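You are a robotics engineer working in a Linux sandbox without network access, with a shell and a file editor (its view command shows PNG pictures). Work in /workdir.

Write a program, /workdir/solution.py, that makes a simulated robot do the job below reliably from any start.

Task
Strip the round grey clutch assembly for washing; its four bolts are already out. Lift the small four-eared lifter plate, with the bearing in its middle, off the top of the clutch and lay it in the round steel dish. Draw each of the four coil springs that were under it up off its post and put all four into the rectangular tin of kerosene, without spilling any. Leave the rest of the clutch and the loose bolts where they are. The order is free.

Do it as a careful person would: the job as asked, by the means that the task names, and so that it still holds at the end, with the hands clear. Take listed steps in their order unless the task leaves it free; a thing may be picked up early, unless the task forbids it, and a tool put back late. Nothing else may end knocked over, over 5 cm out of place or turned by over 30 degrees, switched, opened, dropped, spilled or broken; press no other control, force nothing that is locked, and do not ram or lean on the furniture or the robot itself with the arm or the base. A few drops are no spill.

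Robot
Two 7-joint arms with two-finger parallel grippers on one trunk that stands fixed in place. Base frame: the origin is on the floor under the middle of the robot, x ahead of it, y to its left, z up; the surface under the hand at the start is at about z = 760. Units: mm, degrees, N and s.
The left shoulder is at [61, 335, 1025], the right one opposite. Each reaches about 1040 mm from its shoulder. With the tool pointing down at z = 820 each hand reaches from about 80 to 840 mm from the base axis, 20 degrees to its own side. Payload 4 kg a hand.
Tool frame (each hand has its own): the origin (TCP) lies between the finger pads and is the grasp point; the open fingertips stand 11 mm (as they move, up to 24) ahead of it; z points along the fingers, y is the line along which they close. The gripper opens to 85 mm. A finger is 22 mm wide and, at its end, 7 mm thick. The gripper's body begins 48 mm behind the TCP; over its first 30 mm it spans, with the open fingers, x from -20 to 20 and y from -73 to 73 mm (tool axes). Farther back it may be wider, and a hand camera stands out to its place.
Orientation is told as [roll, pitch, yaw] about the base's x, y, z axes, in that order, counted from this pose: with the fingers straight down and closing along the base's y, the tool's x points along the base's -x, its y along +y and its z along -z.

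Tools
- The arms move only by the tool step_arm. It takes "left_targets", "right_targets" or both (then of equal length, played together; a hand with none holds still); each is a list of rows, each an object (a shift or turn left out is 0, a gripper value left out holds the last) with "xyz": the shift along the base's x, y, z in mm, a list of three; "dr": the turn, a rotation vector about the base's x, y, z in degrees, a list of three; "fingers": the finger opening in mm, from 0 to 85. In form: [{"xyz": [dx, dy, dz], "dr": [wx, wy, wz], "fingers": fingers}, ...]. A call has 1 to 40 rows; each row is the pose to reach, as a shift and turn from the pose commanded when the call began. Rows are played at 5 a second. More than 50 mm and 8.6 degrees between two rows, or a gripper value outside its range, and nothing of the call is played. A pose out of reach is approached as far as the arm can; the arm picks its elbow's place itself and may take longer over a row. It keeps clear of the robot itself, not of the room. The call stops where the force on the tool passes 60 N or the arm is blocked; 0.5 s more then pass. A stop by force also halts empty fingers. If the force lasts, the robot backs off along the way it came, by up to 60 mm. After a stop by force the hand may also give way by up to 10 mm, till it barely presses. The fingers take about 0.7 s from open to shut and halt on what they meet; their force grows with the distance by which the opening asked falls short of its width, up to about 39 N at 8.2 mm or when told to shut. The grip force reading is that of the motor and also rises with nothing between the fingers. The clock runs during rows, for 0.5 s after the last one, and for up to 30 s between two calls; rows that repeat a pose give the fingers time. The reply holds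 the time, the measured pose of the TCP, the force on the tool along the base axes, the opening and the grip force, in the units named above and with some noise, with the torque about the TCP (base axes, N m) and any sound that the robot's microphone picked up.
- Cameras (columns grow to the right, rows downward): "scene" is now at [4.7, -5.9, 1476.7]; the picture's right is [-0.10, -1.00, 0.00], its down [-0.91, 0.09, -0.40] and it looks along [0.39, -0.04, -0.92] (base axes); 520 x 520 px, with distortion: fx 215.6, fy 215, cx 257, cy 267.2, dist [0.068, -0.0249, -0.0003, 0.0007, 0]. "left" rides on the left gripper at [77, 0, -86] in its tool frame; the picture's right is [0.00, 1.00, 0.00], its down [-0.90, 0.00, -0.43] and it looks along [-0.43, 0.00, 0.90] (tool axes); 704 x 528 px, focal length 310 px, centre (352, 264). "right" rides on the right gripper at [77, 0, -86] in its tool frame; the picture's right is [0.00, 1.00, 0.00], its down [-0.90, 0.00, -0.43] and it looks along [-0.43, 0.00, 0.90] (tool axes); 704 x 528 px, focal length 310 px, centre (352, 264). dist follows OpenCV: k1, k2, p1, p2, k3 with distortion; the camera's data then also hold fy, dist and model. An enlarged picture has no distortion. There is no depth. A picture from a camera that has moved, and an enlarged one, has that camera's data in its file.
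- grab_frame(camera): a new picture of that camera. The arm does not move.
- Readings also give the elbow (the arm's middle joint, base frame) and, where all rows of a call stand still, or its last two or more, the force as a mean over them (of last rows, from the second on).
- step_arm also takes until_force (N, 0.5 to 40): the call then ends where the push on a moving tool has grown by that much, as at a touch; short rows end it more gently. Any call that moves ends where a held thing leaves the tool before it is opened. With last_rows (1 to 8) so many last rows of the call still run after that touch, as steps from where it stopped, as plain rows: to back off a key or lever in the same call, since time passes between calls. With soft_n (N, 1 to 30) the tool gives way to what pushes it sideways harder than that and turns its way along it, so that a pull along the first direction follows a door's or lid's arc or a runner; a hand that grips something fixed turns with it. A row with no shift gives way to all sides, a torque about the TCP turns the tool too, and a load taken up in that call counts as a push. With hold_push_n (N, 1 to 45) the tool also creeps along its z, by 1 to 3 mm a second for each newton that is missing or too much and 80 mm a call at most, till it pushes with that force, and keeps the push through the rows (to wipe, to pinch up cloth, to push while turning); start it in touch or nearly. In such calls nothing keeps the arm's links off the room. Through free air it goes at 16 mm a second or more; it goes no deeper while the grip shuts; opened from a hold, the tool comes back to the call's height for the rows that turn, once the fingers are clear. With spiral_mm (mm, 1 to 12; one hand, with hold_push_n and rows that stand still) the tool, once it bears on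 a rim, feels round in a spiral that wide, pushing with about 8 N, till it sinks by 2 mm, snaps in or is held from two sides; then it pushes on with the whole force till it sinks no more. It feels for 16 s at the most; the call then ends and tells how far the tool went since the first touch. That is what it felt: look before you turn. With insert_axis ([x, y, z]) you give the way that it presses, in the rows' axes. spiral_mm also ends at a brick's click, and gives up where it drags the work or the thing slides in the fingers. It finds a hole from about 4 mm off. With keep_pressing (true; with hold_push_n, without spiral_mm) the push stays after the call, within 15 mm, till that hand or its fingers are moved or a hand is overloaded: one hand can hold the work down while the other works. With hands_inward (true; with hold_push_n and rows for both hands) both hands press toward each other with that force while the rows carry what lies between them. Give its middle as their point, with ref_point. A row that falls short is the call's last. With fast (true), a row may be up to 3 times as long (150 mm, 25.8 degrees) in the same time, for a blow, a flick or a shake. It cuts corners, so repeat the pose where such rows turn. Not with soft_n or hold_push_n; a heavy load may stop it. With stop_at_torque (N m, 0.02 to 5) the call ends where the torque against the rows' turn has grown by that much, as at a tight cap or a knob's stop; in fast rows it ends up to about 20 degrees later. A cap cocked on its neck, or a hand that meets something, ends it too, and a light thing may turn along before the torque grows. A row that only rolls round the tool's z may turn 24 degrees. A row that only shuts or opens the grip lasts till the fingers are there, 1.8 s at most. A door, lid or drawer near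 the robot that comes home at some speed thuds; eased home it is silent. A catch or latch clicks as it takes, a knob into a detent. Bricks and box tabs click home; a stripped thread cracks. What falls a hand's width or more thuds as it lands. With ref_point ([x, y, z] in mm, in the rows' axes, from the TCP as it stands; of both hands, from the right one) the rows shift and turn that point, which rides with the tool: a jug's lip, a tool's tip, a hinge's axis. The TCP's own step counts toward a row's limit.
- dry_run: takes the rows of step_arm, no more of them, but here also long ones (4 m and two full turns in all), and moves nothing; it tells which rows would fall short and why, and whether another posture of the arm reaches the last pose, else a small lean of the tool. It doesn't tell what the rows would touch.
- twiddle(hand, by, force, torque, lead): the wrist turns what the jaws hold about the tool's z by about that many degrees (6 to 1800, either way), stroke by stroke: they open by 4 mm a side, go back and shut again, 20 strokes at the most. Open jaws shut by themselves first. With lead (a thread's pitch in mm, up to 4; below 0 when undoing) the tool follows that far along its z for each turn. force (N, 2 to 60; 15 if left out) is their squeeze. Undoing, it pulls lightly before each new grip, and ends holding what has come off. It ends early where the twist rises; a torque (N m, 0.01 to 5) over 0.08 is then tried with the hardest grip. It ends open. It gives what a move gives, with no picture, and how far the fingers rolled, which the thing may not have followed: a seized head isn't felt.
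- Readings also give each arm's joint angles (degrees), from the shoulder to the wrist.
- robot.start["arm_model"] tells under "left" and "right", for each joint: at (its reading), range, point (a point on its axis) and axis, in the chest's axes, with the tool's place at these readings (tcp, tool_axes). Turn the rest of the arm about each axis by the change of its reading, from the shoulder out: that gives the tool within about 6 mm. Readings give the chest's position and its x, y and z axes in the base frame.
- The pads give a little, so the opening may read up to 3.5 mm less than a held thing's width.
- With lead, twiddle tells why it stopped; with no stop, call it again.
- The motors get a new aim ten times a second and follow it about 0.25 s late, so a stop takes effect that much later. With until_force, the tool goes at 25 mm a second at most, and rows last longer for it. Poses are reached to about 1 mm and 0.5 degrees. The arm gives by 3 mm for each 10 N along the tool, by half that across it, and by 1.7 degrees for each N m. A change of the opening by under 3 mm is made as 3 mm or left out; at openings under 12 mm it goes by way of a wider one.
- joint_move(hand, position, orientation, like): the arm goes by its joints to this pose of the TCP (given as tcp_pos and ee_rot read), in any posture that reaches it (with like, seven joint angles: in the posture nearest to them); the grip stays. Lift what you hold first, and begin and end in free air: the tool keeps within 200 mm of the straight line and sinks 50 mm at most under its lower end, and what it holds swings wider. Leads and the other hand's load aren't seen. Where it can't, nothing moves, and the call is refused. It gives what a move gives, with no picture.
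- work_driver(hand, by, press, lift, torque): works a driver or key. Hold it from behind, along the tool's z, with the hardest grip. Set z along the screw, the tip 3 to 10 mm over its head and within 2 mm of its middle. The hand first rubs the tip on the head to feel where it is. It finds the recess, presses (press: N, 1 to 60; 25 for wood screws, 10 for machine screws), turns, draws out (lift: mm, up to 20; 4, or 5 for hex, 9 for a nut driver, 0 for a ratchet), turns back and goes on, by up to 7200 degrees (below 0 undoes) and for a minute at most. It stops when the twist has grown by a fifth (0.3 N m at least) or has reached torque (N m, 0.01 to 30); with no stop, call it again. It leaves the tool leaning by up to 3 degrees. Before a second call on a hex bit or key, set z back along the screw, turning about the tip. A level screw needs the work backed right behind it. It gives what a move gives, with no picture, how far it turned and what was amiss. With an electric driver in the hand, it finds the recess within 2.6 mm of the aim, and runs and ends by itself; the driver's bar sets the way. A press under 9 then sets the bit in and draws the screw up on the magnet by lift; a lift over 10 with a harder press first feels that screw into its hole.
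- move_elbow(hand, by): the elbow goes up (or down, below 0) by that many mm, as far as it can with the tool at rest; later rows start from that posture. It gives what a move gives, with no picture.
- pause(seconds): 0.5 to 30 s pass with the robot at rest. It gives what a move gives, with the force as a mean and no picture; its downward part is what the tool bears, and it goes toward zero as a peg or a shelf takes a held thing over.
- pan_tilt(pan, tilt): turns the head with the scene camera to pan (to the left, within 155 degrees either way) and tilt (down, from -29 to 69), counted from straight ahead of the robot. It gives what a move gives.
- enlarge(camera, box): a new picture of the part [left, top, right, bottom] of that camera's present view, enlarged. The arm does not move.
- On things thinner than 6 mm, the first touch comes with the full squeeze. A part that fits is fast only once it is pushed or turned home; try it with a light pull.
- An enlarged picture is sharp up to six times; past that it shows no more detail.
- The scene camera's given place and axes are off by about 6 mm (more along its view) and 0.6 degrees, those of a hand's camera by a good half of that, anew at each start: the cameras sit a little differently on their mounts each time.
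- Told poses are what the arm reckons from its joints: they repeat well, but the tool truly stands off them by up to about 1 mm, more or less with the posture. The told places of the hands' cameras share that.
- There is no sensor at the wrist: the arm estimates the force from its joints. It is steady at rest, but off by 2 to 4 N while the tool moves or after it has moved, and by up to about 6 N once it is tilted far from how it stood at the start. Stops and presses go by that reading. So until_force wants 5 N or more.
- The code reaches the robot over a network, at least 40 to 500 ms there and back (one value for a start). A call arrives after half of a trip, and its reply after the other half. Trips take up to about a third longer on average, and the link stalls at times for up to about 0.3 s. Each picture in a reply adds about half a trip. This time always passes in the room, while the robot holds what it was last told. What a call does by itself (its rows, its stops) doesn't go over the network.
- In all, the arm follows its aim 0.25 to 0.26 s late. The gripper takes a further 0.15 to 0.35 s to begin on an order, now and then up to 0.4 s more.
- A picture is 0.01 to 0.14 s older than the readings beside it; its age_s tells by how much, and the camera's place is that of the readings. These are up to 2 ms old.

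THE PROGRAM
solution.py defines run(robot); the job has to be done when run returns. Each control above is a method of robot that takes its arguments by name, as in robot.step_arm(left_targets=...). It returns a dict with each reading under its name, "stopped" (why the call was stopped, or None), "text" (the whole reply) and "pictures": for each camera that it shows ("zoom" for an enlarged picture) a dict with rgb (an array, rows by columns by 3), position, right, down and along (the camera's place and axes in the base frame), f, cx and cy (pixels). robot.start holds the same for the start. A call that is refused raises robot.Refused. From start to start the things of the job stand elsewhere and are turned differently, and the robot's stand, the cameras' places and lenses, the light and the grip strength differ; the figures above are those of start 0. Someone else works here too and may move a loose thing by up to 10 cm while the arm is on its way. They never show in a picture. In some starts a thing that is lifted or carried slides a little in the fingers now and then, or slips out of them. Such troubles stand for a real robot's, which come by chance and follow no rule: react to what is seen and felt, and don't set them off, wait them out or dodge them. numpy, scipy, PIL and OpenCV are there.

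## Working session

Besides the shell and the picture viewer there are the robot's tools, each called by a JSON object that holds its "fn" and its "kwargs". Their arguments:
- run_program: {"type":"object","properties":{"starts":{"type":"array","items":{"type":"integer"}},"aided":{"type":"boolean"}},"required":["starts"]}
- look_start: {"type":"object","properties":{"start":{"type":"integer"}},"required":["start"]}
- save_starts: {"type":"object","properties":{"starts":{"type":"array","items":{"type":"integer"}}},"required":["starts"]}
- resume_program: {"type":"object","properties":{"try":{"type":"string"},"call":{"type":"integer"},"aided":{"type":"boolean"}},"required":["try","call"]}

Start 0 reads:
clock: 0.0
left_tcp_pos: [437.7, 141.0, 1063.0]
left_ee_rot: [0.0, 0.0, 0.0]
left_wrist_force: [0.0, 0.0, 0.0]
left_ft_torque: [0.0, 0.0, 0.0]
left_opening: 85.1
left_finger_force: 0.0
left_joint angles: [5.4, 18.1, -29.4, 84.1, 8.9, 80.1, 145.0]
left_elbow: [188.0, 323.9, 1426.0]
right_tcp_pos: [464.4, -282.5, 1078.5]
right_ee_rot: [0.0, 0.0, 0.0]
right_wrist_force: [0.0, 0.0, 0.0]
right_ft_torque: [0.0, 0.0, 0.0]
right_opening: 85.1
right_finger_force: 0.2
right_joint angles: [-40.1, 30.9, -77.8, 83.8, 30.1, 89.1, 143.6]
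right_elbow: [214.1, -473.1, 1388.8]
chest position: [0.2, 0.0, 1024.9]
chest axes: [[1.0, -0.0002, 0.0], [0.0002, 1.0, 0.0], [0.0, 0.0, 1.0]]
head pan, tilt: [-5.6, 66.6]
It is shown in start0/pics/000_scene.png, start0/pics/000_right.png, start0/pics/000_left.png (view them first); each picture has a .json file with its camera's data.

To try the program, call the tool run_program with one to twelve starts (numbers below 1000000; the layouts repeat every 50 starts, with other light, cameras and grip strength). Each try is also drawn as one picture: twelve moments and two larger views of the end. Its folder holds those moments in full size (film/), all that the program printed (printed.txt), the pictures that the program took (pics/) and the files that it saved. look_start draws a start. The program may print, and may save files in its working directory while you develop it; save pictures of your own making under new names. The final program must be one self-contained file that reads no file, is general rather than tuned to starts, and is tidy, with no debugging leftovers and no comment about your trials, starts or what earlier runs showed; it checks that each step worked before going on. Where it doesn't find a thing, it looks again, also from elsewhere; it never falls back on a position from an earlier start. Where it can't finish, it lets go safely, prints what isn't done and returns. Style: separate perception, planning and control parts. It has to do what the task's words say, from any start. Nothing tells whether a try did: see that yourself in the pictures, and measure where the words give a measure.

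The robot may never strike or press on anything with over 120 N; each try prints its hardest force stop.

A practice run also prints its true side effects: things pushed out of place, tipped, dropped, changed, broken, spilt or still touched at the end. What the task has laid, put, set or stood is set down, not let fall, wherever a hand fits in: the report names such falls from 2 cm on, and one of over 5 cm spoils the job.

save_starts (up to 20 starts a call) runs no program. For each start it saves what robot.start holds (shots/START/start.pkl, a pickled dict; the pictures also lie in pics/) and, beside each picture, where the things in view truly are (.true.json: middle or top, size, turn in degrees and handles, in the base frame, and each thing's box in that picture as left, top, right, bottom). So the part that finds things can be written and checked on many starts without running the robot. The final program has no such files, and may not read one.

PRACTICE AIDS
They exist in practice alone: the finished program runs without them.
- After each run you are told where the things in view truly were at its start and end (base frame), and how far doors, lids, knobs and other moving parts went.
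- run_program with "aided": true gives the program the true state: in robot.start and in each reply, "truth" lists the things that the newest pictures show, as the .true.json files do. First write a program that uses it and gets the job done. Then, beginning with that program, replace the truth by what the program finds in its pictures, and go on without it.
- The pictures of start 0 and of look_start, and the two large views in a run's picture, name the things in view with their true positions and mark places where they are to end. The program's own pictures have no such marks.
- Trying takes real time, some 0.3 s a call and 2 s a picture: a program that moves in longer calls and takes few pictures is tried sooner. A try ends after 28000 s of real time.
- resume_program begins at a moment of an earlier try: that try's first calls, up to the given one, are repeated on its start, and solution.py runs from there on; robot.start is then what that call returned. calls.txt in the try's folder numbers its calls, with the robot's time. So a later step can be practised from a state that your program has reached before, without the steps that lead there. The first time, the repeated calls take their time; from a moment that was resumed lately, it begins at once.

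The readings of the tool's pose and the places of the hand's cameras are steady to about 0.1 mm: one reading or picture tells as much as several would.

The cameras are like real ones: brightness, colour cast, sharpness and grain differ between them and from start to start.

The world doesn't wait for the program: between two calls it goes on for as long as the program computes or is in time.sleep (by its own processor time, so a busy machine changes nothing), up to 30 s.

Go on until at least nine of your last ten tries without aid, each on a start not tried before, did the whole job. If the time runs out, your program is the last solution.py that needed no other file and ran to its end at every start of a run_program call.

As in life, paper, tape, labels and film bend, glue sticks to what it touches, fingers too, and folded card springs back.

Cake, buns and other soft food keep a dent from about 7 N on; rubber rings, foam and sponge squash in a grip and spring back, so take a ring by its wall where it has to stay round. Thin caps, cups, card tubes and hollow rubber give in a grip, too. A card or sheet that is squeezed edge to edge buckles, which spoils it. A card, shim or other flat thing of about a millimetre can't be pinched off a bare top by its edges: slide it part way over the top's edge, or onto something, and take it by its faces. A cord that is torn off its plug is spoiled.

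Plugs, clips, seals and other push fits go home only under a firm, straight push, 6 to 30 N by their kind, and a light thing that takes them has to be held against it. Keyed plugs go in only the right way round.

```bash
cd /workdir; ls -laR . | head -50; cat start0/pics/*.json; nproc; python3 -c "import cv2, scipy, numpy; print(cv2.__version__, scipy.__version__, numpy.__version__)"; pip list 2>/dev/null
```

```text
.:
total 16
drwxr-xr-x  4 agent agent 4096 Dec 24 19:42 .
drwxr-xr-x 22 root  root  4096 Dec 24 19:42 ..
drwxr-xr-x  2 agent agent 4096 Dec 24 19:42 pics
drwxr-xr-x  3 agent agent 4096 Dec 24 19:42 start0

./pics:
total 8
drwxr-xr-x 2 agent agent 4096 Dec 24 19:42 .
drwxr-xr-x 4 agent agent 4096 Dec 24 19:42 ..

./start0:
total 12
drwxr-xr-x 3 agent agent 4096 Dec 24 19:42 .
drwxr-xr-x 4 agent agent 4096 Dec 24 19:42 ..
drwxr-xr-x 2 agent agent 4096 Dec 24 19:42 pics

./start0/pics:
total 1340
drwxr-xr-x 2 agent agent   4096 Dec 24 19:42 .
drwxr-xr-x 3 agent agent   4096 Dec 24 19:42 ..
-rw-r--r-- 1 agent agent    190 Jan  1  1970 000_left.json
-rw-r--r-- 1 agent agent 475659 Jan  1  1970 000_left.png
-rw-r--r-- 1 agent agent    196 Jan  1  1970 000_right.json
-rw-r--r-- 1 agent agent 484677 Jan  1  1970 000_right.png
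-rw-r--r-- 1 agent agent    271 Jan  1  1970 000_scene.json
-rw-r--r-- 1 agent agent 383569 Jan  1  1970 000_scene.png
{"position": [360.0, 140.8, 1148.8], "right": [0.0001, 1.0, -0.0003], "down": [0.9031, 0.0, 0.4294], "along": [0.4294, -0.0004, -0.9031], "f": 310.3, "cx": 352.0, "cy": 264.0, "age_s": 0.02}{"position": [388.2, -283.0, 1163.9], "right": [0.0005, 1.0, -0.0006], "down": [0.9028, -0.0003, 0.4299], "along": [0.4299, -0.0007, -0.9028], "f": 310.3, "cx": 352.0, "cy": 264.0, "age_s": 0.038}{"position": [4.7, -5.9, 1476.7], "right": [-0.0975, -0.9952, 0.0], "down": [-0.9136, 0.0895, -0.3966], "along": [0.3947, -0.0387, -0.918], "f": 215.6, "cx": 257.0, "cy": 267.2, "fy": 215.0, "dist": [0.068, -0.0249, -0.0003, 0.0007, 0], "model": "radial", "age_s": 0.045}2
4.12.0 1.16.1 2.3.5
```

View /workdir/start0/pics/000_scene.png

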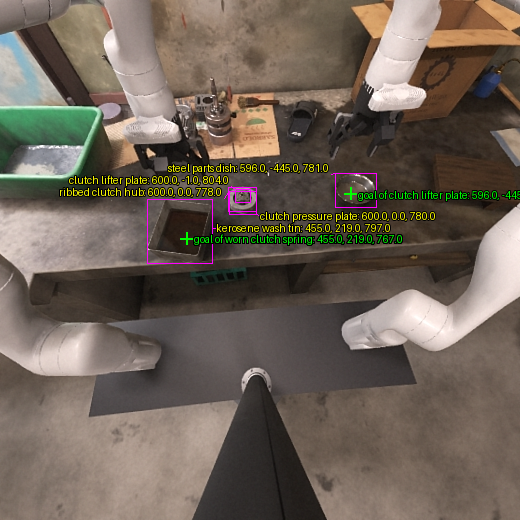

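View /workdir/start0/pics/000_right.png

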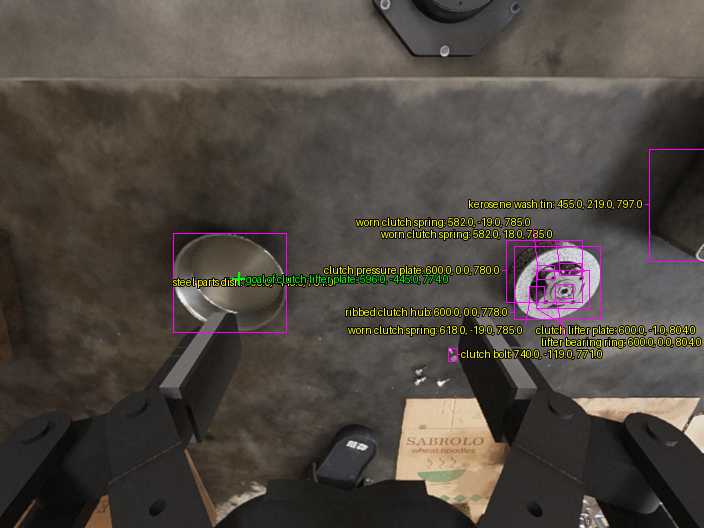

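View /workdir/start0/pics/000_left.png

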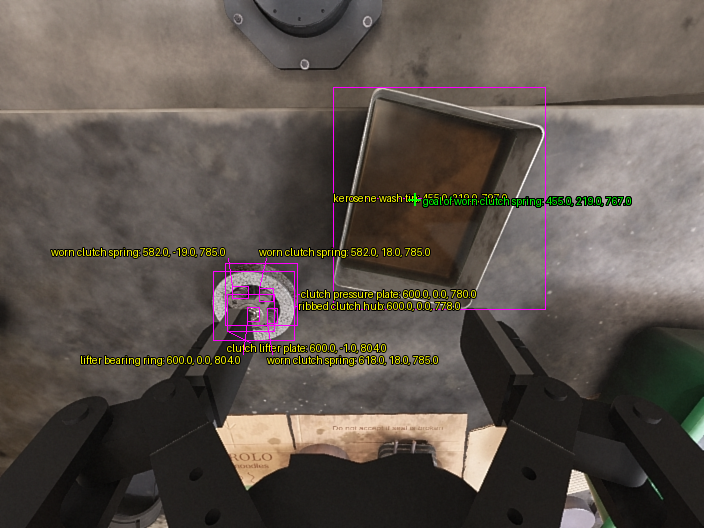

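{"fn": "save_starts", "kwargs": {"starts": [0,1,2,3,4,5,6,7,8,9,10,11,12,13,14,15,16,17,18,19]}}

```text
shots/0: start.pkl, pics/000_scene.true.json, pics/000_right.true.json, pics/000_left.true.json
shots/1: start.pkl, pics/000_scene.true.json, pics/000_right.true.json, pics/000_left.true.json
shots/2: start.pkl, pics/000_scene.true.json, pics/000_right.true.json, pics/000_left.true.json
shots/3: start.pkl, pics/000_scene.true.json, pics/000_right.true.json, pics/000_left.true.json
shots/4: start.pkl, pics/000_scene.true.json, pics/000_right.true.json, pics/000_left.true.json
shots/5: start.pkl, pics/000_scene.true.json, pics/000_right.true.json, pics/000_left.true.json
shots/6: start.pkl, pics/000_scene.true.json, pics/000_right.true.json, pics/000_left.true.json
shots/7: start.pkl, pics/000_scene.true.json, pics/000_right.true.json, pics/000_left.true.json
shots/8: start.pkl, pics/000_scene.true.json, pics/000_right.true.json, pics/000_left.true.json
shots/9: start.pkl, pics/000_scene.true.json, pics/000_right.true.json, pics/000_left.true.json
shots/10: start.pkl, pics/000_scene.true.json, pics/000_right.true.json, pics/000_left.true.json
shots/11: start.pkl, pics/000_scene.true.json, pics/000_right.true.json, pics/000_left.true.json
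shots/12: start.pkl, pics/000_scene.true.json, pics/000_right.true.json, pics/000_left.true.json
shots/13: start.pkl, pics/000_scene.true.json, pics/000_right.true.json, pics/000_left.true.json
shots/14: start.pkl, pics/000_scene.true.json, pics/000_right.true.json, pics/000_left.true.json
shots/15: start.pkl, pics/000_scene.true.json, pics/000_right.true.json, pics/000_left.true.json
shots/16: start.pkl, pics/000_scene.true.json, pics/000_right.true.json, pics/000_left.true.json
shots/17: start.pkl, pics/000_scene.true.json, pics/000_right.true.json, pics/000_left.true.json
shots/18: start.pkl, pics/000_scene.true.json, pics/000_right.true.json, pics/000_left.true.json
shots/19: start.pkl, pics/000_scene.true.json, pics/000_right.true.json, pics/000_left.true.json
```

```bash
cd /workdir; ls -R shots/0; cat shots/0/pics/000_right.true.json; echo; cat shots/0/pics/000_scene.true.json; python3 -c "
import pickle
d=pickle.load(open('shots/0/start.pkl','rb'))
for k,v in d.items():
    if k=='pictures':
        for c,p in v.items(): print(c,{a:(b if a!='rgb' else b.shape) for a,b in p.items()})
    else: print(k,':',v)
"
```

```text
shots/0:
pics
start.pkl

shots/0/pics:
000_left.json
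000_left.png
000_left.true.json
000_right.json
000_right.png
000_right.true.json
000_scene.json
000_scene.png
000_scene.true.json
{"time_s": 0.0, "things": [{"name": "clutch lifter plate", "centre": [600.0, -1.0, 804.0], "size": [54.0, 55.0, 8.0], "yaw": -90.0, "tilt": 0, "foot_top_z": [800.0, 808.0], "box": [536, 270, 589, 308]}, {"name": "parts dish", "top": [596.0, -445.0, 774.0], "size": [94.0, 94.0], "yaw": 0.0}, {"name": "worn clutch spring", "centre": [618.0, -19.0, 785.0], "size": [18.0, 16.0, 28.0], "yaw": -90.0, "tilt": 0, "foot_top_z": [771.0, 799.0], "box": [529, 286, 544, 302]}, {"name": "kerosene wash tin", "centre": [455.0, 219.0, 797.0], "size": [210.0, 170.0, 75.0], "yaw": -12.0, "tilt": 0, "foot_top_z": [760.0, 835.0], "box": [649, 149, 704, 261]}, {"name": "worn clutch spring", "centre": [618.0, 18.0, 785.0], "size": [18.0, 16.0, 28.0], "yaw": -90.0, "tilt": 0, "foot_top_z": [771.0, 799.0]}, {"name": "worn clutch spring", "centre": [582.0, 18.0, 785.0], "size": [18.0, 16.0, 28.0], "yaw": -90.0, "tilt": 0, "foot_top_z": [771.0, 799.0], "box": [559, 263, 581, 275]}, {"name": "worn clutch spring", "centre": [582.0, -19.0, 785.0], "size": [18.0, 16.0, 28.0], "yaw": -90.0, "tilt": 0, "foot_top_z": [771.0, 799.0], "box": [537, 265, 554, 279]}, {"name": "lifter bearing ring", "centre": [600.0, 0.0, 804.0], "moves": "turns", "axis": [0.0, 0.0, 1.0], "pivot": [600.0, 0.0, 800.0], "now": 0.0, "shut_open": [0.0, 360.0], "box": [555, 284, 573, 298]}, {"name": "ribbed clutch hub", "centre": [600.0, 0.0, 778.0], "size": [112.0, 112.0, 26.0], "yaw": -90.0, "tilt": 0, "foot_top_z": [765.0, 791.0], "box": [514, 246, 600, 319]}, {"name": "clutch pressure plate", "centre": [600.0, 0.0, 780.0], "size": [111.0, 111.0, 40.0], "yaw": -90.0, "tilt": 0, "foot_top_z": [760.0, 800.0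], "box": [506, 240, 582, 302]}, {"name": "steel parts dish", "centre": [596.0, -445.0, 781.0], "size": [150.0, 146.0, 42.0], "yaw": 0.0, "tilt": 0, "foot_top_z": [760.0, 802.0], "box": [173, 233, 286, 332]}, {"name": "clutch bolt", "centre": [740.0, -119.0, 771.0], "size": [13.0, 13.0, 22.0], "yaw": -90.0, "tilt": 0, "foot_top_z": [760.0, 782.0], "box": [448, 348, 457, 361]}]}
{"time_s": 0.0, "things": [{"name": "clutch lifter plate", "centre": [600.0, -1.0, 804.0], "size": [54.0, 55.0, 8.0], "yaw": -90.0, "tilt": 0, "foot_top_z": [800.0, 808.0], "box": [235, 189, 250, 202]}, {"name": "parts dish", "top": [596.0, -445.0, 774.0], "size": [94.0, 94.0], "yaw": 0.0}, {"name": "worn clutch spring", "centre": [618.0, -19.0, 785.0], "size": [18.0, 16.0, 28.0], "yaw": -90.0, "tilt": 0, "foot_top_z": [771.0, 799.0]}, {"name": "kerosene wash tin", "centre": [455.0, 219.0, 797.0], "size": [210.0, 170.0, 75.0], "yaw": -12.0, "tilt": 0, "foot_top_z": [760.0, 835.0], "box": [147, 199, 212, 263]}, {"name": "worn clutch spring", "centre": [618.0, 18.0, 785.0], "size": [18.0, 16.0, 28.0], "yaw": -90.0, "tilt": 0, "foot_top_z": [771.0, 799.0]}, {"name": "worn clutch spring", "centre": [582.0, 18.0, 785.0], "size": [18.0, 16.0, 28.0], "yaw": -90.0, "tilt": 0, "foot_top_z": [771.0, 799.0]}, {"name": "worn clutch spring", "centre": [582.0, -19.0, 785.0], "size": [18.0, 16.0, 28.0], "yaw": -90.0, "tilt": 0, "foot_top_z": [771.0, 799.0]}, {"name": "lifter bearing ring", "centre": [600.0, 0.0, 804.0], "moves": "turns", "axis": [0.0, 0.0, 1.0], "pivot": [600.0, 0.0, 800.0], "now": 0.0, "shut_open": [0.0, 360.0]}, {"name": "ribbed clutch hub", "centre": [600.0, 0.0, 778.0], "size": [112.0, 112.0, 26.0], "yaw": -90.0, "tilt": 0, "foot_top_z": [765.0, 791.0], "box": [228, 187, 256, 211]}, {"name":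 "clutch pressure plate", "centre": [600.0, 0.0, 780.0], "size": [111.0, 111.0, 40.0], "yaw": -90.0, "tilt": 0, "foot_top_z": [760.0, 800.0], "box": [229, 191, 256, 214]}, {"name": "steel parts dish", "centre": [596.0, -445.0, 781.0], "size": [150.0, 146.0, 42.0], "yaw": 0.0, "tilt": 0, "foot_top_z": [760.0, 802.0], "box": [335, 173, 376, 207]}, {"name": "clutch bolt", "centre": [740.0, -119.0, 771.0], "size": [13.0, 13.0, 22.0], "yaw": -90.0, "tilt": 0, "foot_top_z": [760.0, 782.0]}]}stopped : None
text : clock: 0.0
left_tcp_pos: [437.7, 141.0, 1063.0]
left_ee_rot: [0.0, 0.0, 0.0]
left_wrist_force: [0.0, 0.0, 0.0]
left_ft_torque: [0.0, 0.0, 0.0]
left_opening: 85.1
left_finger_force: 0.0
left_joint angles: [5.4, 18.1, -29.4, 84.1, 8.9, 80.1, 145.0]
left_elbow: [188.0, 323.9, 1426.0]
right_tcp_pos: [464.4, -282.5, 1078.5]
right_ee_rot: [0.0, 0.0, 0.0]
right_wrist_force: [0.0, 0.0, 0.0]
right_ft_torque: [0.0, 0.0, 0.0]
right_opening: 85.1
right_finger_force: 0.2
right_joint angles: [-40.1, 30.9, -77.8, 83.8, 30.1, 89.1, 143.6]
right_elbow: [214.1, -473.1, 1388.8]
chest position: [0.2, 0.0, 1024.9]
chest axes: [[1.0, -0.0002, 0.0], [0.0002, 1.0, 0.0], [0.0, 0.0, 1.0]]
head pan, tilt: [-5.6, 66.6]
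clock : 0.0
left_tcp_pos : [437.7, 141.0, 1063.0]
left_ee_rot : [0.0, 0.0, 0.0]
left_wrist_force : [0.0, 0.0, 0.0]
left_ft_torque : [0.0, 0.0, 0.0]
left_opening : 85.1
left_finger_force : 0.0
left_joint angles : [5.4, 18.1, -29.4, 84.1, 8.9, 80.1, 145.0]
left_elbow : [188.0, 323.9, 1426.0]
right_tcp_pos : [464.4, -282.5, 1078.5]
right_ee_rot : [0.0, 0.0, 0.0]
right_wrist_force : [0.0, 0.0, 0.0]
right_ft_torque : [0.0, 0.0, 0.0]
right_opening : 85.1
right_finger_force : 0.2
right_joint angles : [-40.1, 30.9, -77.8, 83.8, 30.1, 89.1, 143.6]
right_elbow : [214.1, -473.1, 1388.8]
chest position : [0.2, 0.0, 1024.9]
chest axes : [[1.0, -0.0002, 0.0], [0.0002, 1.0, 0.0], [0.0, 0.0, 1.0]]
head pan, tilt : [-5.6, 66.6]
scene {'position': array([   4.7,   -5.9, 1476.7]), 'right': array([-0.0975, -0.9952,  0.    ]), 'down': array([-0.9136,  0.0895, -0.3966]), 'along': array([ 0.3947, -0.0387, -0.918 ]), 'f': 215.6, 'cx': 257.0, 'cy': 267.2, 'fy': 215.0, 'dist': array([ 0.068 , -0.0249, -0.0003,  0.0007,  0.    ]), 'model': 'radial', 'age_s': 0.045, 'rgb': (520, 520, 3)}
right {'position': array([ 388.2, -283. , 1163.9]), 'right': array([ 5.e-04,  1.e+00, -6.e-04]), 'down': array([ 9.028e-01, -3.000e-04,  4.299e-01]), 'along': array([ 4.299e-01, -7.000e-04, -9.028e-01]), 'f': 310.3, 'cx': 352.0, 'cy': 264.0, 'age_s': 0.038, 'rgb': (528, 704, 3)}
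left {'position': array([ 360. ,  140.8, 1148.8]), 'right': array([ 1.e-04,  1.e+00, -3.e-04]), 'down': array([0.9031, 0.    , 0.4294]), 'along': array([ 4.294e-01, -4.000e-04, -9.031e-01]), 'f': 310.3, 'cx': 352.0, 'cy': 264.0, 'age_s': 0.02, 'rgb': (528, 704, 3)}
arm_model : {'left': {'at': [5.37, 18.11, -29.36, 84.14, 8.92, 80.08, 144.98], 'range': [[-175.0, 175.0], [-126.0, 126.0], [-175.0, 175.0], [2.0, 145.0], [-175.0, 175.0], [-117.0, 117.0], [-175.0, 175.0]], 'point': [[60.0, 330.0, -128.4], [60.5, 335.3, 0.0], [126.2, 335.6, 200.0], [187.9, 324.2, 400.9], [352.5, 201.1, 365.9], [437.8, 141.0, 347.6], [437.7, 140.9, 180.2]], 'axis': [[0.0, 0.0, -1.0], [0.0935, 0.9956, 0.0], [0.3095, -0.0291, 0.9504], [0.5454, 0.8242, -0.1524], [0.8065, -0.5656, -0.1724], [0.5742, 0.8187, 0.0003], [0.0, 0.0003, -1.0]], 'slides': [False, False, False, False, False, False, False], 'tcp': [437.7, 141.0, 38.1], 'tool_axes': [[-1.0, 0.0004, 0.0], [0.0004, 1.0, 0.0003], [0.0, 0.0003, -1.0]]}, 'right': {'at': [-40.06, 30.85, -77.84, 83.77, 30.11, 89.14, 143.64], 'range': [[-175.0, 175.0], [-126.0, 126.0], [-175.0, 175.0], [2.0, 145.0], [-175.0, 175.0], [-117.0, 117.0], [-175.0, 175.0]], 'point': [[60.0, -330.0, -128.4], [56.5, -334.1, 0.0], [135.0, -408.4, 180.6], [214.4, -473.4, 364.4], [379.0, -345.5, 364.6], [464.3, -282.6, 363.1], [464.3, -282.4, 195.7]], 'axis': [[0.0, 0.0, 1.0], [0.6435, 0.7654, 0.0], [-0.3925, 0.33, -0.8585], [-0.5068, 0.7013, 0.5013], [-0.8056, -0.5923, 0.0142], [-0.5923, 0.8057, -0.0004], [-0.0008, -0.0001, 1.0]], 'slides': [False, False, False, False, False, False, False], 'tcp': [464.4, -282.4, 53.6], 'tool_axes': [[-1.0, 0.0006, -0.0008], [0.0006, 1.0, 0.0001], [0.0008, 0.0001, -1.0]]}}
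```

```bash
cd /workdir; cat > summ.py <<'E'
import json,pickle,sys,glob
for s in sorted(int(p.split('/')[1]) for p in glob.glob('shots/*')):
    d=pickle.load(open(f'shots/{s}/start.pkl','rb'))
    T={}
    for c in ['scene','left','right']:
        for t in json.load(open(f'shots/{s}/pics/000_{c}.true.json'))['things']:
            T[(t['name'],tuple(t.get('centre',t.get('top'))))]=t
    print('==',s,d['left_tcp_pos'],d['left_ee_rot'],d['right_tcp_pos'],d['right_ee_rot'],d['head pan, tilt'],d['chest position'])
    for k in sorted(T):
        t=T[k]
        if k[0] in('lifter bearing ring','ribbed clutch hub'): continue
        print('   ',k[0],k[1],t.get('size'),t.get('yaw'),t.get('foot_top_z'))
E
python3 summ.py | head -150
python3 -c "
import cv2,numpy as np
ims=[cv2.imread(f'shots/{s}/pics/000_scene.png')[60:330] for s in range(20)]
cv2.imwrite('m1.png',np.vstack([np.hstack(ims[i*3:i*3+3]) for i in range(4)]))
"
```

```text
== 0 [437.7, 141.0, 1063.0] [0.0, 0.0, 0.0] [464.4, -282.5, 1078.5] [0.0, 0.0, 0.0] [-5.6, 66.6] [0.2, 0.0, 1024.9]
    clutch bolt (740.0, -119.0, 771.0) [13.0, 13.0, 22.0] -90.0 [760.0, 782.0]
    clutch lifter plate (600.0, -1.0, 804.0) [54.0, 55.0, 8.0] -90.0 [800.0, 808.0]
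    clutch pressure plate (600.0, 0.0, 780.0) [111.0, 111.0, 40.0] -90.0 [760.0, 800.0]
    kerosene wash tin (455.0, 219.0, 797.0) [210.0, 170.0, 75.0] -12.0 [760.0, 835.0]
    parts dish (596.0, -445.0, 774.0) [94.0, 94.0] 0.0 None
    steel parts dish (596.0, -445.0, 781.0) [150.0, 146.0, 42.0] 0.0 [760.0, 802.0]
    worn clutch spring (582.0, -19.0, 785.0) [18.0, 16.0, 28.0] -90.0 [771.0, 799.0]
    worn clutch spring (582.0, 18.0, 785.0) [18.0, 16.0, 28.0] -90.0 [771.0, 799.0]
    worn clutch spring (618.0, -19.0, 785.0) [18.0, 16.0, 28.0] -90.0 [771.0, 799.0]
    worn clutch spring (618.0, 18.0, 785.0) [18.0, 16.0, 28.0] -90.0 [771.0, 799.0]
== 1 [432.4, 156.5, 1068.0] [0.0, 0.0, 0.0] [397.5, -231.7, 1133.2] [0.1, -0.1, 0.0] [-3.9, 49.3] [-0.1, -0.1, 1024.8]
    clutch lifter plate (650.0, -51.0, 804.0) [54.0, 55.0, 8.0] -90.0 [800.0, 808.0]
    clutch pressure plate (650.0, -50.0, 780.0) [111.0, 111.0, 40.0] -90.0 [760.0, 800.0]
    kerosene wash tin (618.0, 293.0, 797.0) [210.0, 170.0, 75.0] 150.0 [760.0, 835.0]
    parts dish (747.0, -420.0, 774.0) [94.0, 94.0] -141.0 None
    worn clutch spring (632.0, -68.0, 785.0) [18.0, 16.0, 28.0] -90.0 [771.0, 799.0]
    worn clutch spring (668.0, -68.0, 785.0) [18.0, 16.0, 28.0] -90.0 [771.0, 799.0]
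== 2 [415.9, 196.4, 1098.2] [0.0, -0.1, 0.0] [438.4, -138.3, 1103.6] [0.0, 0.0, -0.1] [9.1, 59.1] [0.1, -0.2, 1024.8]
    clutch lifter plate (650.0, -1.0, 804.0) [54.0, 55.0, 8.0] -90.0 [800.0, 808.0]
    clutch pressure plate (650.0, 0.0, 780.0) [111.0, 111.0, 40.0] -90.0 [760.0, 800.0]
    kerosene wash tin (589.0, 334.0, 797.0) [210.0, 170.0, 75.0] -22.0 [760.0, 835.0]
    parts dish (667.0, -313.0, 774.0) [94.0, 94.0] 146.0 None
    steel parts dish (667.0, -313.0, 781.0) [150.0, 146.0, 42.0] 146.0 [760.0, 802.0]
    worn clutch spring (632.0, -19.0, 785.0) [18.0, 16.0, 28.0] -90.0 [771.0, 799.0]
    worn clutch spring (632.0, 18.0, 785.0) [18.0, 16.0, 28.0] -90.0 [771.0, 799.0]
    worn clutch spring (668.0, -19.0, 785.0) [18.0, 16.0, 28.0] -90.0 [771.0, 799.0]
    worn clutch spring (668.0, 18.0, 785.0) [18.0, 16.0, 28.0] -90.0 [771.0, 799.0]
== 3 [424.2, 176.9, 1109.9] [0.0, 0.0, 0.0] [423.7, -177.3, 1144.9] [0.0, 0.1, 0.0] [3.7, 50.9] [-0.1, -0.1, 1024.8]
    clutch lifter plate (650.0, 49.0, 804.0) [54.0, 55.0, 8.0] -90.0 [800.0, 808.0]
    clutch pressure plate (650.0, 50.0, 780.0) [111.0, 111.0, 40.0] -90.0 [760.0, 800.0]
    kerosene wash tin (615.0, 320.0, 797.0) [210.0, 170.0, 75.0] 74.0 [760.0, 835.0]
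    parts dish (593.0, -316.0, 774.0) [94.0, 94.0] 113.0 None
    steel parts dish (593.0, -316.0, 781.0) [150.0, 146.0, 42.0] 113.0 [760.0, 802.0]
    worn clutch spring (632.0, 31.0, 785.0) [18.0, 16.0, 28.0] -90.0 [771.0, 799.0]
    worn clutch spring (632.0, 68.0, 785.0) [18.0, 16.0, 28.0] -90.0 [771.0, 799.0]
    worn clutch spring (668.0, 68.0, 785.0) [18.0, 16.0, 28.0] -90.0 [771.0, 799.0]
== 4 [484.6, 246.1, 1056.3] [0.0, 0.0, 0.0] [447.5, -105.1, 1126.0] [0.0, 0.0, 0.0] [6.9, 49.6] [0.0, 0.1, 1024.9]
    clutch bolt (690.0, -69.0, 771.0) [13.0, 13.0, 22.0] -90.0 [760.0, 782.0]
    clutch lifter plate (550.0, 49.0, 804.0) [54.0, 55.0, 8.0] -90.0 [800.0, 808.0]
    clutch pressure plate (550.0, 50.0, 780.0) [111.0, 111.0, 40.0] -90.0 [760.0, 800.0]
    kerosene wash tin (596.0, 307.0, 797.0) [210.0, 170.0, 75.0] 176.0 [760.0, 835.0]
    parts dish (653.0, -257.0, 774.0) [94.0, 94.0] -130.0 None
    steel parts dish (653.0, -257.0, 781.0) [150.0, 146.0, 42.0] -130.0 [760.0, 802.0]
    worn clutch spring (532.0, 32.0, 785.0) [18.0, 16.0, 28.0] -90.0 [771.0, 799.0]
    worn clutch spring (532.0, 68.0, 785.0) [18.0, 16.0, 28.0] -90.0 [771.0, 799.0]
    worn clutch spring (568.0, 31.0, 785.0) [18.0, 16.0, 28.0] -90.0 [771.0, 799.0]
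    worn clutch spring (568.0, 68.0, 785.0) [18.0, 16.0, 28.0] -90.0 [771.0, 799.0]
== 5 [491.0, 233.9, 1049.6] [-0.1, -0.1, 0.1] [432.4, -156.4, 1058.7] [0.0, 0.0, 0.0] [8.9, 43.9] [0.1, 0.0, 1024.8]
    clutch bolt (740.0, -119.0, 771.0) [13.0, 13.0, 22.0] -90.0 [760.0, 782.0]
    clutch lifter plate (600.0, -1.0, 804.0) [54.0, 55.0, 8.0] -90.0 [800.0, 808.0]
    clutch pressure plate (600.0, 0.0, 780.0) [111.0, 111.0, 40.0] -90.0 [760.0, 800.0]
    kerosene wash tin (530.0, 317.0, 797.0) [210.0, 170.0, 75.0] -131.0 [760.0, 835.0]
    parts dish (515.0, -155.0, 774.0) [94.0, 94.0] 2.0 None
    steel parts dish (515.0, -155.0, 781.0) [150.0, 146.0, 42.0] 2.0 [760.0, 802.0]
    worn clutch spring (582.0, -18.0, 785.0) [18.0, 16.0, 28.0] -90.0 [771.0, 799.0]
    worn clutch spring (582.0, 18.0, 785.0) [18.0, 16.0, 28.0] -90.0 [771.0, 799.0]
    worn clutch spring (618.0, -18.0, 785.0) [18.0, 16.0, 28.0] -90.0 [771.0, 799.0]
    worn clutch spring (618.0, 18.0, 785.0) [18.0, 16.0, 28.0] -90.0 [771.0, 799.0]
== 6 [439.0, 136.6, 1116.7] [0.0, 0.0, 0.0] [460.2, -290.4, 1098.7] [0.1, -0.2, -0.1] [-6.0, 65.5] [-0.1, 0.1, 1024.9]
    clutch bolt (690.0, -169.0, 771.0) [13.0, 13.0, 22.0] -90.0 [760.0, 782.0]
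    clutch bolt (728.0, -214.0, 765.0) [13.0, 13.0, 22.0] -5.0 [755.0, 775.0]
    clutch lifter plate (550.0, -51.0, 804.0) [54.0, 55.0, 8.0] -90.0 [800.0, 808.0]
    clutch pressure plate (550.0, -50.0, 780.0) [111.0, 111.0, 40.0] -90.0 [760.0, 800.0]
    kerosene wash tin (467.0, 185.0, 797.0) [210.0, 170.0, 75.0] 9.0 [760.0, 835.0]
    parts dish (425.0, -406.0, 774.0) [94.0, 94.0] -175.0 None
    steel parts dish (425.0, -406.0, 781.0) [150.0, 146.0, 42.0] -175.0 [760.0, 802.0]
    worn clutch spring (532.0, -68.0, 785.0) [18.0, 16.0, 28.0] -90.0 [771.0, 799.0]
    worn clutch spring (532.0, -32.0, 785.0) [18.0, 16.0, 28.0] -90.0 [771.0, 799.0]
    worn clutch spring (568.0, -69.0, 785.0) [18.0, 16.0, 28.0] -90.0 [771.0, 799.0]
    worn clutch spring (568.0, -32.0, 785.0) [18.0, 16.0, 28.0] -90.0 [771.0, 799.0]
== 7 [431.8, 157.6, 1051.4] [0.0, 0.0, 0.0] [425.0, -175.0, 1103.0] [0.0, 0.0, 0.0] [-10.0, 57.0] [0.1, 0.0, 1024.9]
    clutch bolt (690.0, -119.0, 771.0) [13.0, 13.0, 22.0] -90.0 [760.0, 782.0]
    clutch lifter plate (550.0, -1.0, 804.0) [54.0, 55.0, 8.0] -90.0 [800.0, 808.0]
    clutch pressure plate (550.0, 0.0, 780.0) [111.0, 111.0, 40.0] -90.0 [760.0, 800.0]
    kerosene wash tin (513.0, 186.0, 797.0) [210.0, 170.0, 75.0] 89.0 [760.0, 835.0]
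    parts dish (401.0, -215.0, 774.0) [94.0, 94.0] 169.0 None
    steel parts dish (401.0, -215.0, 781.0) [150.0, 146.0, 42.0] 169.0 [760.0, 802.0]
    worn clutch spring (532.0, -18.0, 785.0) [18.0, 16.0, 28.0] -90.0 [771.0, 799.0]
    worn clutch spring (532.0, 18.0, 785.0) [18.0, 16.0, 28.0] -90.0 [771.0, 799.0]
    worn clutch spring (568.0, -19.0, 785.0) [18.0, 16.0, 28.0] -90.0 [771.0, 799.0]
    worn clutch spring (568.0, 18.0, 785.0) [18.0, 16.0, 28.0] -90.0 [771.0, 799.0]
== 8 [386.6, 249.4, 1122.8] [0.0, -0.1, 0.0] [446.2, -109.1, 1098.4] [0.0, 0.0, 0.0] [11.6, 49.0] [-0.0, -0.1, 1024.8]
    clutch bolt (740.0, -69.0, 771.0) [13.0, 13.0, 22.0] -90.0 [760.0, 782.0]
    clutch lifter plate (600.0, 49.0, 804.0) [54.0, 55.0, 8.0] -90.0 [800.0, 808.0]
    clutch pressure plate (600.0, 50.0, 780.0) [111.0, 111.0, 40.0] -90.0 [760.0, 800.0]
    kerosene wash tin (478.0, 317.0, 797.0) [210.0, 170.0, 75.0] -130.0 [760.0, 835.0]
    parts dish (491.0, -210.0, 774.0) [94.0, 94.0] 59.0 None
    steel parts dish (491.0, -210.0, 781.0) [150.0, 146.0, 42.0] 59.0 [760.0, 802.0]
    worn clutch spring (582.0, 31.0, 785.0) [18.0, 16.0, 28.0] -90.0 [771.0, 799.0]
    worn clutch spring (582.0, 68.0, 785.0) [18.0, 16.0, 28.0] -90.0 [771.0, 799.0]
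    worn clutch spring (618.0, 31.0, 785.0) [18.0, 16.0, 28.0] -90.0 [771.0, 799.0]
    worn clutch spring (618.0, 68.0, 785.0) [18.0, 16.0, 28.0] -90.0 [771.0, 799.0]
== 9 [433.6, 152.5, 1130.7] [0.0, -0.2, 0.0] [421.9, -183.2, 1117.3] [0.0, 0.0, 0.0] [3.3, 51.4] [0.1, -0.1, 1024.7]
    clutch lifter plate (600.0, -51.0, 804.0) [54.0, 55.0, 8.0] -90.0 [800.0, 808.0]
    clutch pressure plate (600.0, -50.0, 780.0) [111.0, 111.0, 40.0] -90.0 [760.0, 800.0]
    kerosene wash tin (545.0, 263.0, 797.0) [210.0, 170.0, 75.0] 46.0 [760.0, 835.0]
    parts dish (433.0, -307.0, 774.0) [94.0, 94.0] -110.0 None
    steel parts dish (433.0, -307.0, 781.0) [150.0, 146.0, 42.0] -110.0 [760.0, 802.0]
    worn clutch spring (582.0, -69.0, 785.0) [18.0, 16.0, 28.0] -90.0 [771.0, 799.0]
    worn clutch spring (582.0, -32.0, 785.0) [18.0, 16.0, 28.0] -90.0 [771.0, 799.0]
    worn clutch spring (618.0, -69.0, 785.0) [18.0, 16.0, 28.0] -90.0 [771.0, 799.0]
    worn clutch spring (618.0, -32.0, 785.0) [18.0, 16.0, 28.0] -90.0 [771.0, 799.0]
== 10 [419.2, 189.1, 1135.6] [0.0, 0.0, 0.0] [358.4, -114.3, 1146.9] [-0.1, 0.0, 0.1] [3.2, 46.2] [0.2, 0.1, 1024.8]
    clutch lifter plate (650.0, 49.0, 804.0) [54.0, 55.0, 8.0] -90.0 [800.0, 808.0]
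    kerosene wash tin (643.0, 398.0, 797.0) [210.0, 170.0, 75.0] -85.0 [760.0, 835.0]
    parts dish (730.0, -415.0, 774.0) [94.0, 94.0] 166.0 None
    worn clutch spring (632.0, 32.0, 785.0) [18.0, 16.0, 28.0] -90.0 [771.0, 799.0]
    worn clutch spring (632.0, 68.0, 785.0) [18.0, 16.0, 28.0] -90.0 [771.0, 799.0]
    worn clutch spring (668.0, 32.0, 785.0) [18.0, 16.0, 28.0] -90.0 [771.0, 799.0]
    worn clutch spring (668.0, 68.0, 785.0) [18.0, 16.0, 28.0] -90.0 [771.0, 799.0]
== 11 [518.7, 352.7, 1054.7] [-0.1, -0.1, 0.0] [429.1, -165.0, 1137.0] [0.0, 0.0, 0.0] [18.2, 48.3] [0.1, -0.1, 1024.9]
    clutch lifter plate (550.0, 49.0, 804.0) [54.0, 55.0, 8.0] -90.0 [800.0, 808.0]
    clutch pressure plate (550.0, 50.0, 780.0) [111.0, 111.0, 40.0] -90.0 [760.0, 800.0]
    kerosene wash tin (482.0, 366.0, 797.0) [210.0, 170.0, 75.0] 27.0 [760.0, 835.0]
    parts dish (545.0, -141.0, 774.0) [94.0, 94.0] -99.0 None
    steel parts dish (545.0, -141.0, 781.0) [150.0, 146.0, 42.0] -99.0 [760.0, 802.0]
    worn clutch spring (532.0, 32.0, 785.0) [18.0, 16.0, 28.0] -90.0 [771.0, 799.0]
    worn clutch spring (532.0, 68.0, 785.0) [18.0, 16.0, 28.0] -90.0 [771.0, 799.0]
    worn clutch spring (568.0, 31.0, 785.0) [18.0, 16.0, 28.0] -90.0 [771.0, 799.0]
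    worn clutch spring (568.0, 68.0, 785.0) [18.0, 16.0, 28.0] -90.0 [771.0, 799.0]
== 12 [362.2, 102.1, 1143.3] [0.1, 0.0, 0.0] [413.2, -200.4, 1085.9] [0.0, 0.2, -0.1] [-0.8, 54.5] [-0.0, 0.0, 1024.7]
    clutch lifter plate (650.0, -51.0, 804.0) [54.0, 55.0, 8.0] -90.0 [800.0, 808.0]
    clutch pressure plate (650.0, -50.0, 780.0) [111.0, 111.0, 40.0] -90.0 [760.0, 800.0]
    kerosene wash tin (625.0, 303.0, 797.0) [210.0, 170.0, 75.0] -97.0 [760.0, 835.0]
    parts dish (657.0, -490.0, 774.0) [94.0, 94.0] -142.0 None
    worn clutch spring (632.0, -69.0, 785.0) [18.0, 16.0, 28.0] -90.0 [771.0, 799.0]
    worn clutch spring (632.0, -32.0, 785.0) [18.0, 16.0, 28.0] -90.0 [771.0, 799.0]
    worn clutch spring (668.0, -69.0, 785.0) [18.0, 16.0, 28.0] -90.0 [771.0, 799.0]
    worn clutch spring (668.0, -32.0, 785.0) [18.0, 16.0, 28.0] -90.0 [771.0, 799.0]
== 13 [418.3, 190.9, 1109.0] [-0.1, -0.1, 0.0] [428.3, -166.3, 1066.0] [0.0, -0.1, 0.0] [6.4, 56.9] [-0.2, 0.1, 1024.6]
    clutch bolt (740.0, -69.0, 771.0) [13.0, 13.0, 22.0] -90.0 [760.0, 782.0]
    clutch lifter plate (600.0, 49.0, 804.0) [54.0, 55.0, 8.0] -90.0 [800.0, 808.0]
    clutch pressure plate (600.0, 50.0, 780.0) [111.0, 111.0, 40.0] -90.0 [760.0, 800.0]
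    kerosene wash tin (545.0, 243.0, 797.0) [210.0, 170.0, 75.0] -151.0 [760.0, 835.0]
    parts dish (777.0, -326.0, 774.0) [94.0, 94.0] -98.0 None
    worn clutch spring (582.0, 31.0, 785.0) [18.0, 16.0, 28.0] -90.0 [771.0, 799.0]
    worn clutch spring (582.0, 68.0, 785.0) [18.0, 16.0, 28.0] -90.0 [771.0, 799.0]
    worn clutch spring (618.0, 31.0, 785.0) [18.0, 16.0, 28.0] -90.0 [771.0, 799.0]
    worn clutch spring (618.0, 68.0, 785.0) [18.0, 16.0, 28.0] -90.0 [771.0, 799.0]
== 14 [416.4, 194.2, 1081.5] [0.0, 0.0, -0.1] [408.6, -211.6, 1109.9] [0.1, 0.0, -0.1] [-3.4, 52.0] [0.1, 0.0, 1024.8]
    clutch lifter plate (600.0, -1.0, 804.0) [54.0, 55.0, 8.0] -90.0 [800.0, 808.0]
    clutch pressure plate (600.0, 0.0, 780.0) [111.0, 111.0, 40.0] -90.0 [760.0, 800.0]
    kerosene wash tin (639.0, 209.0, 797.0) [210.0, 170.0, 75.0] -53.0 [760.0, 835.0]
    parts dish (745.0, -370.0, 774.0) [94.0, 94.0] -158.0 None
    worn clutch spring (582.0, -18.0, 785.0) [18.0, 16.0, 28.0] -90.0 [771.0, 799.0]
    worn clutch spring (582.0, 18.0, 785.0) [18.0, 16.0, 28.0] -90.0 [771.0, 799.0]
    worn clutch spring (618.0, 18.0, 785.0) [18.0, 16.0, 28.0] -90.0 [771.0, 799.0]
== 15 [439.6, 132.4, 1119.8] [0.0, 0.0, 0.0] [476.1, -262.3, 1072.8] [0.0, 0.0, -0.1] [2.1, 53.2] [-0.1, 0.1, 1024.8]
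    clutch bolt (790.0, -169.0, 771.0) [13.0, 13.0, 22.0] -90.0 [760.0, 782.0]
```

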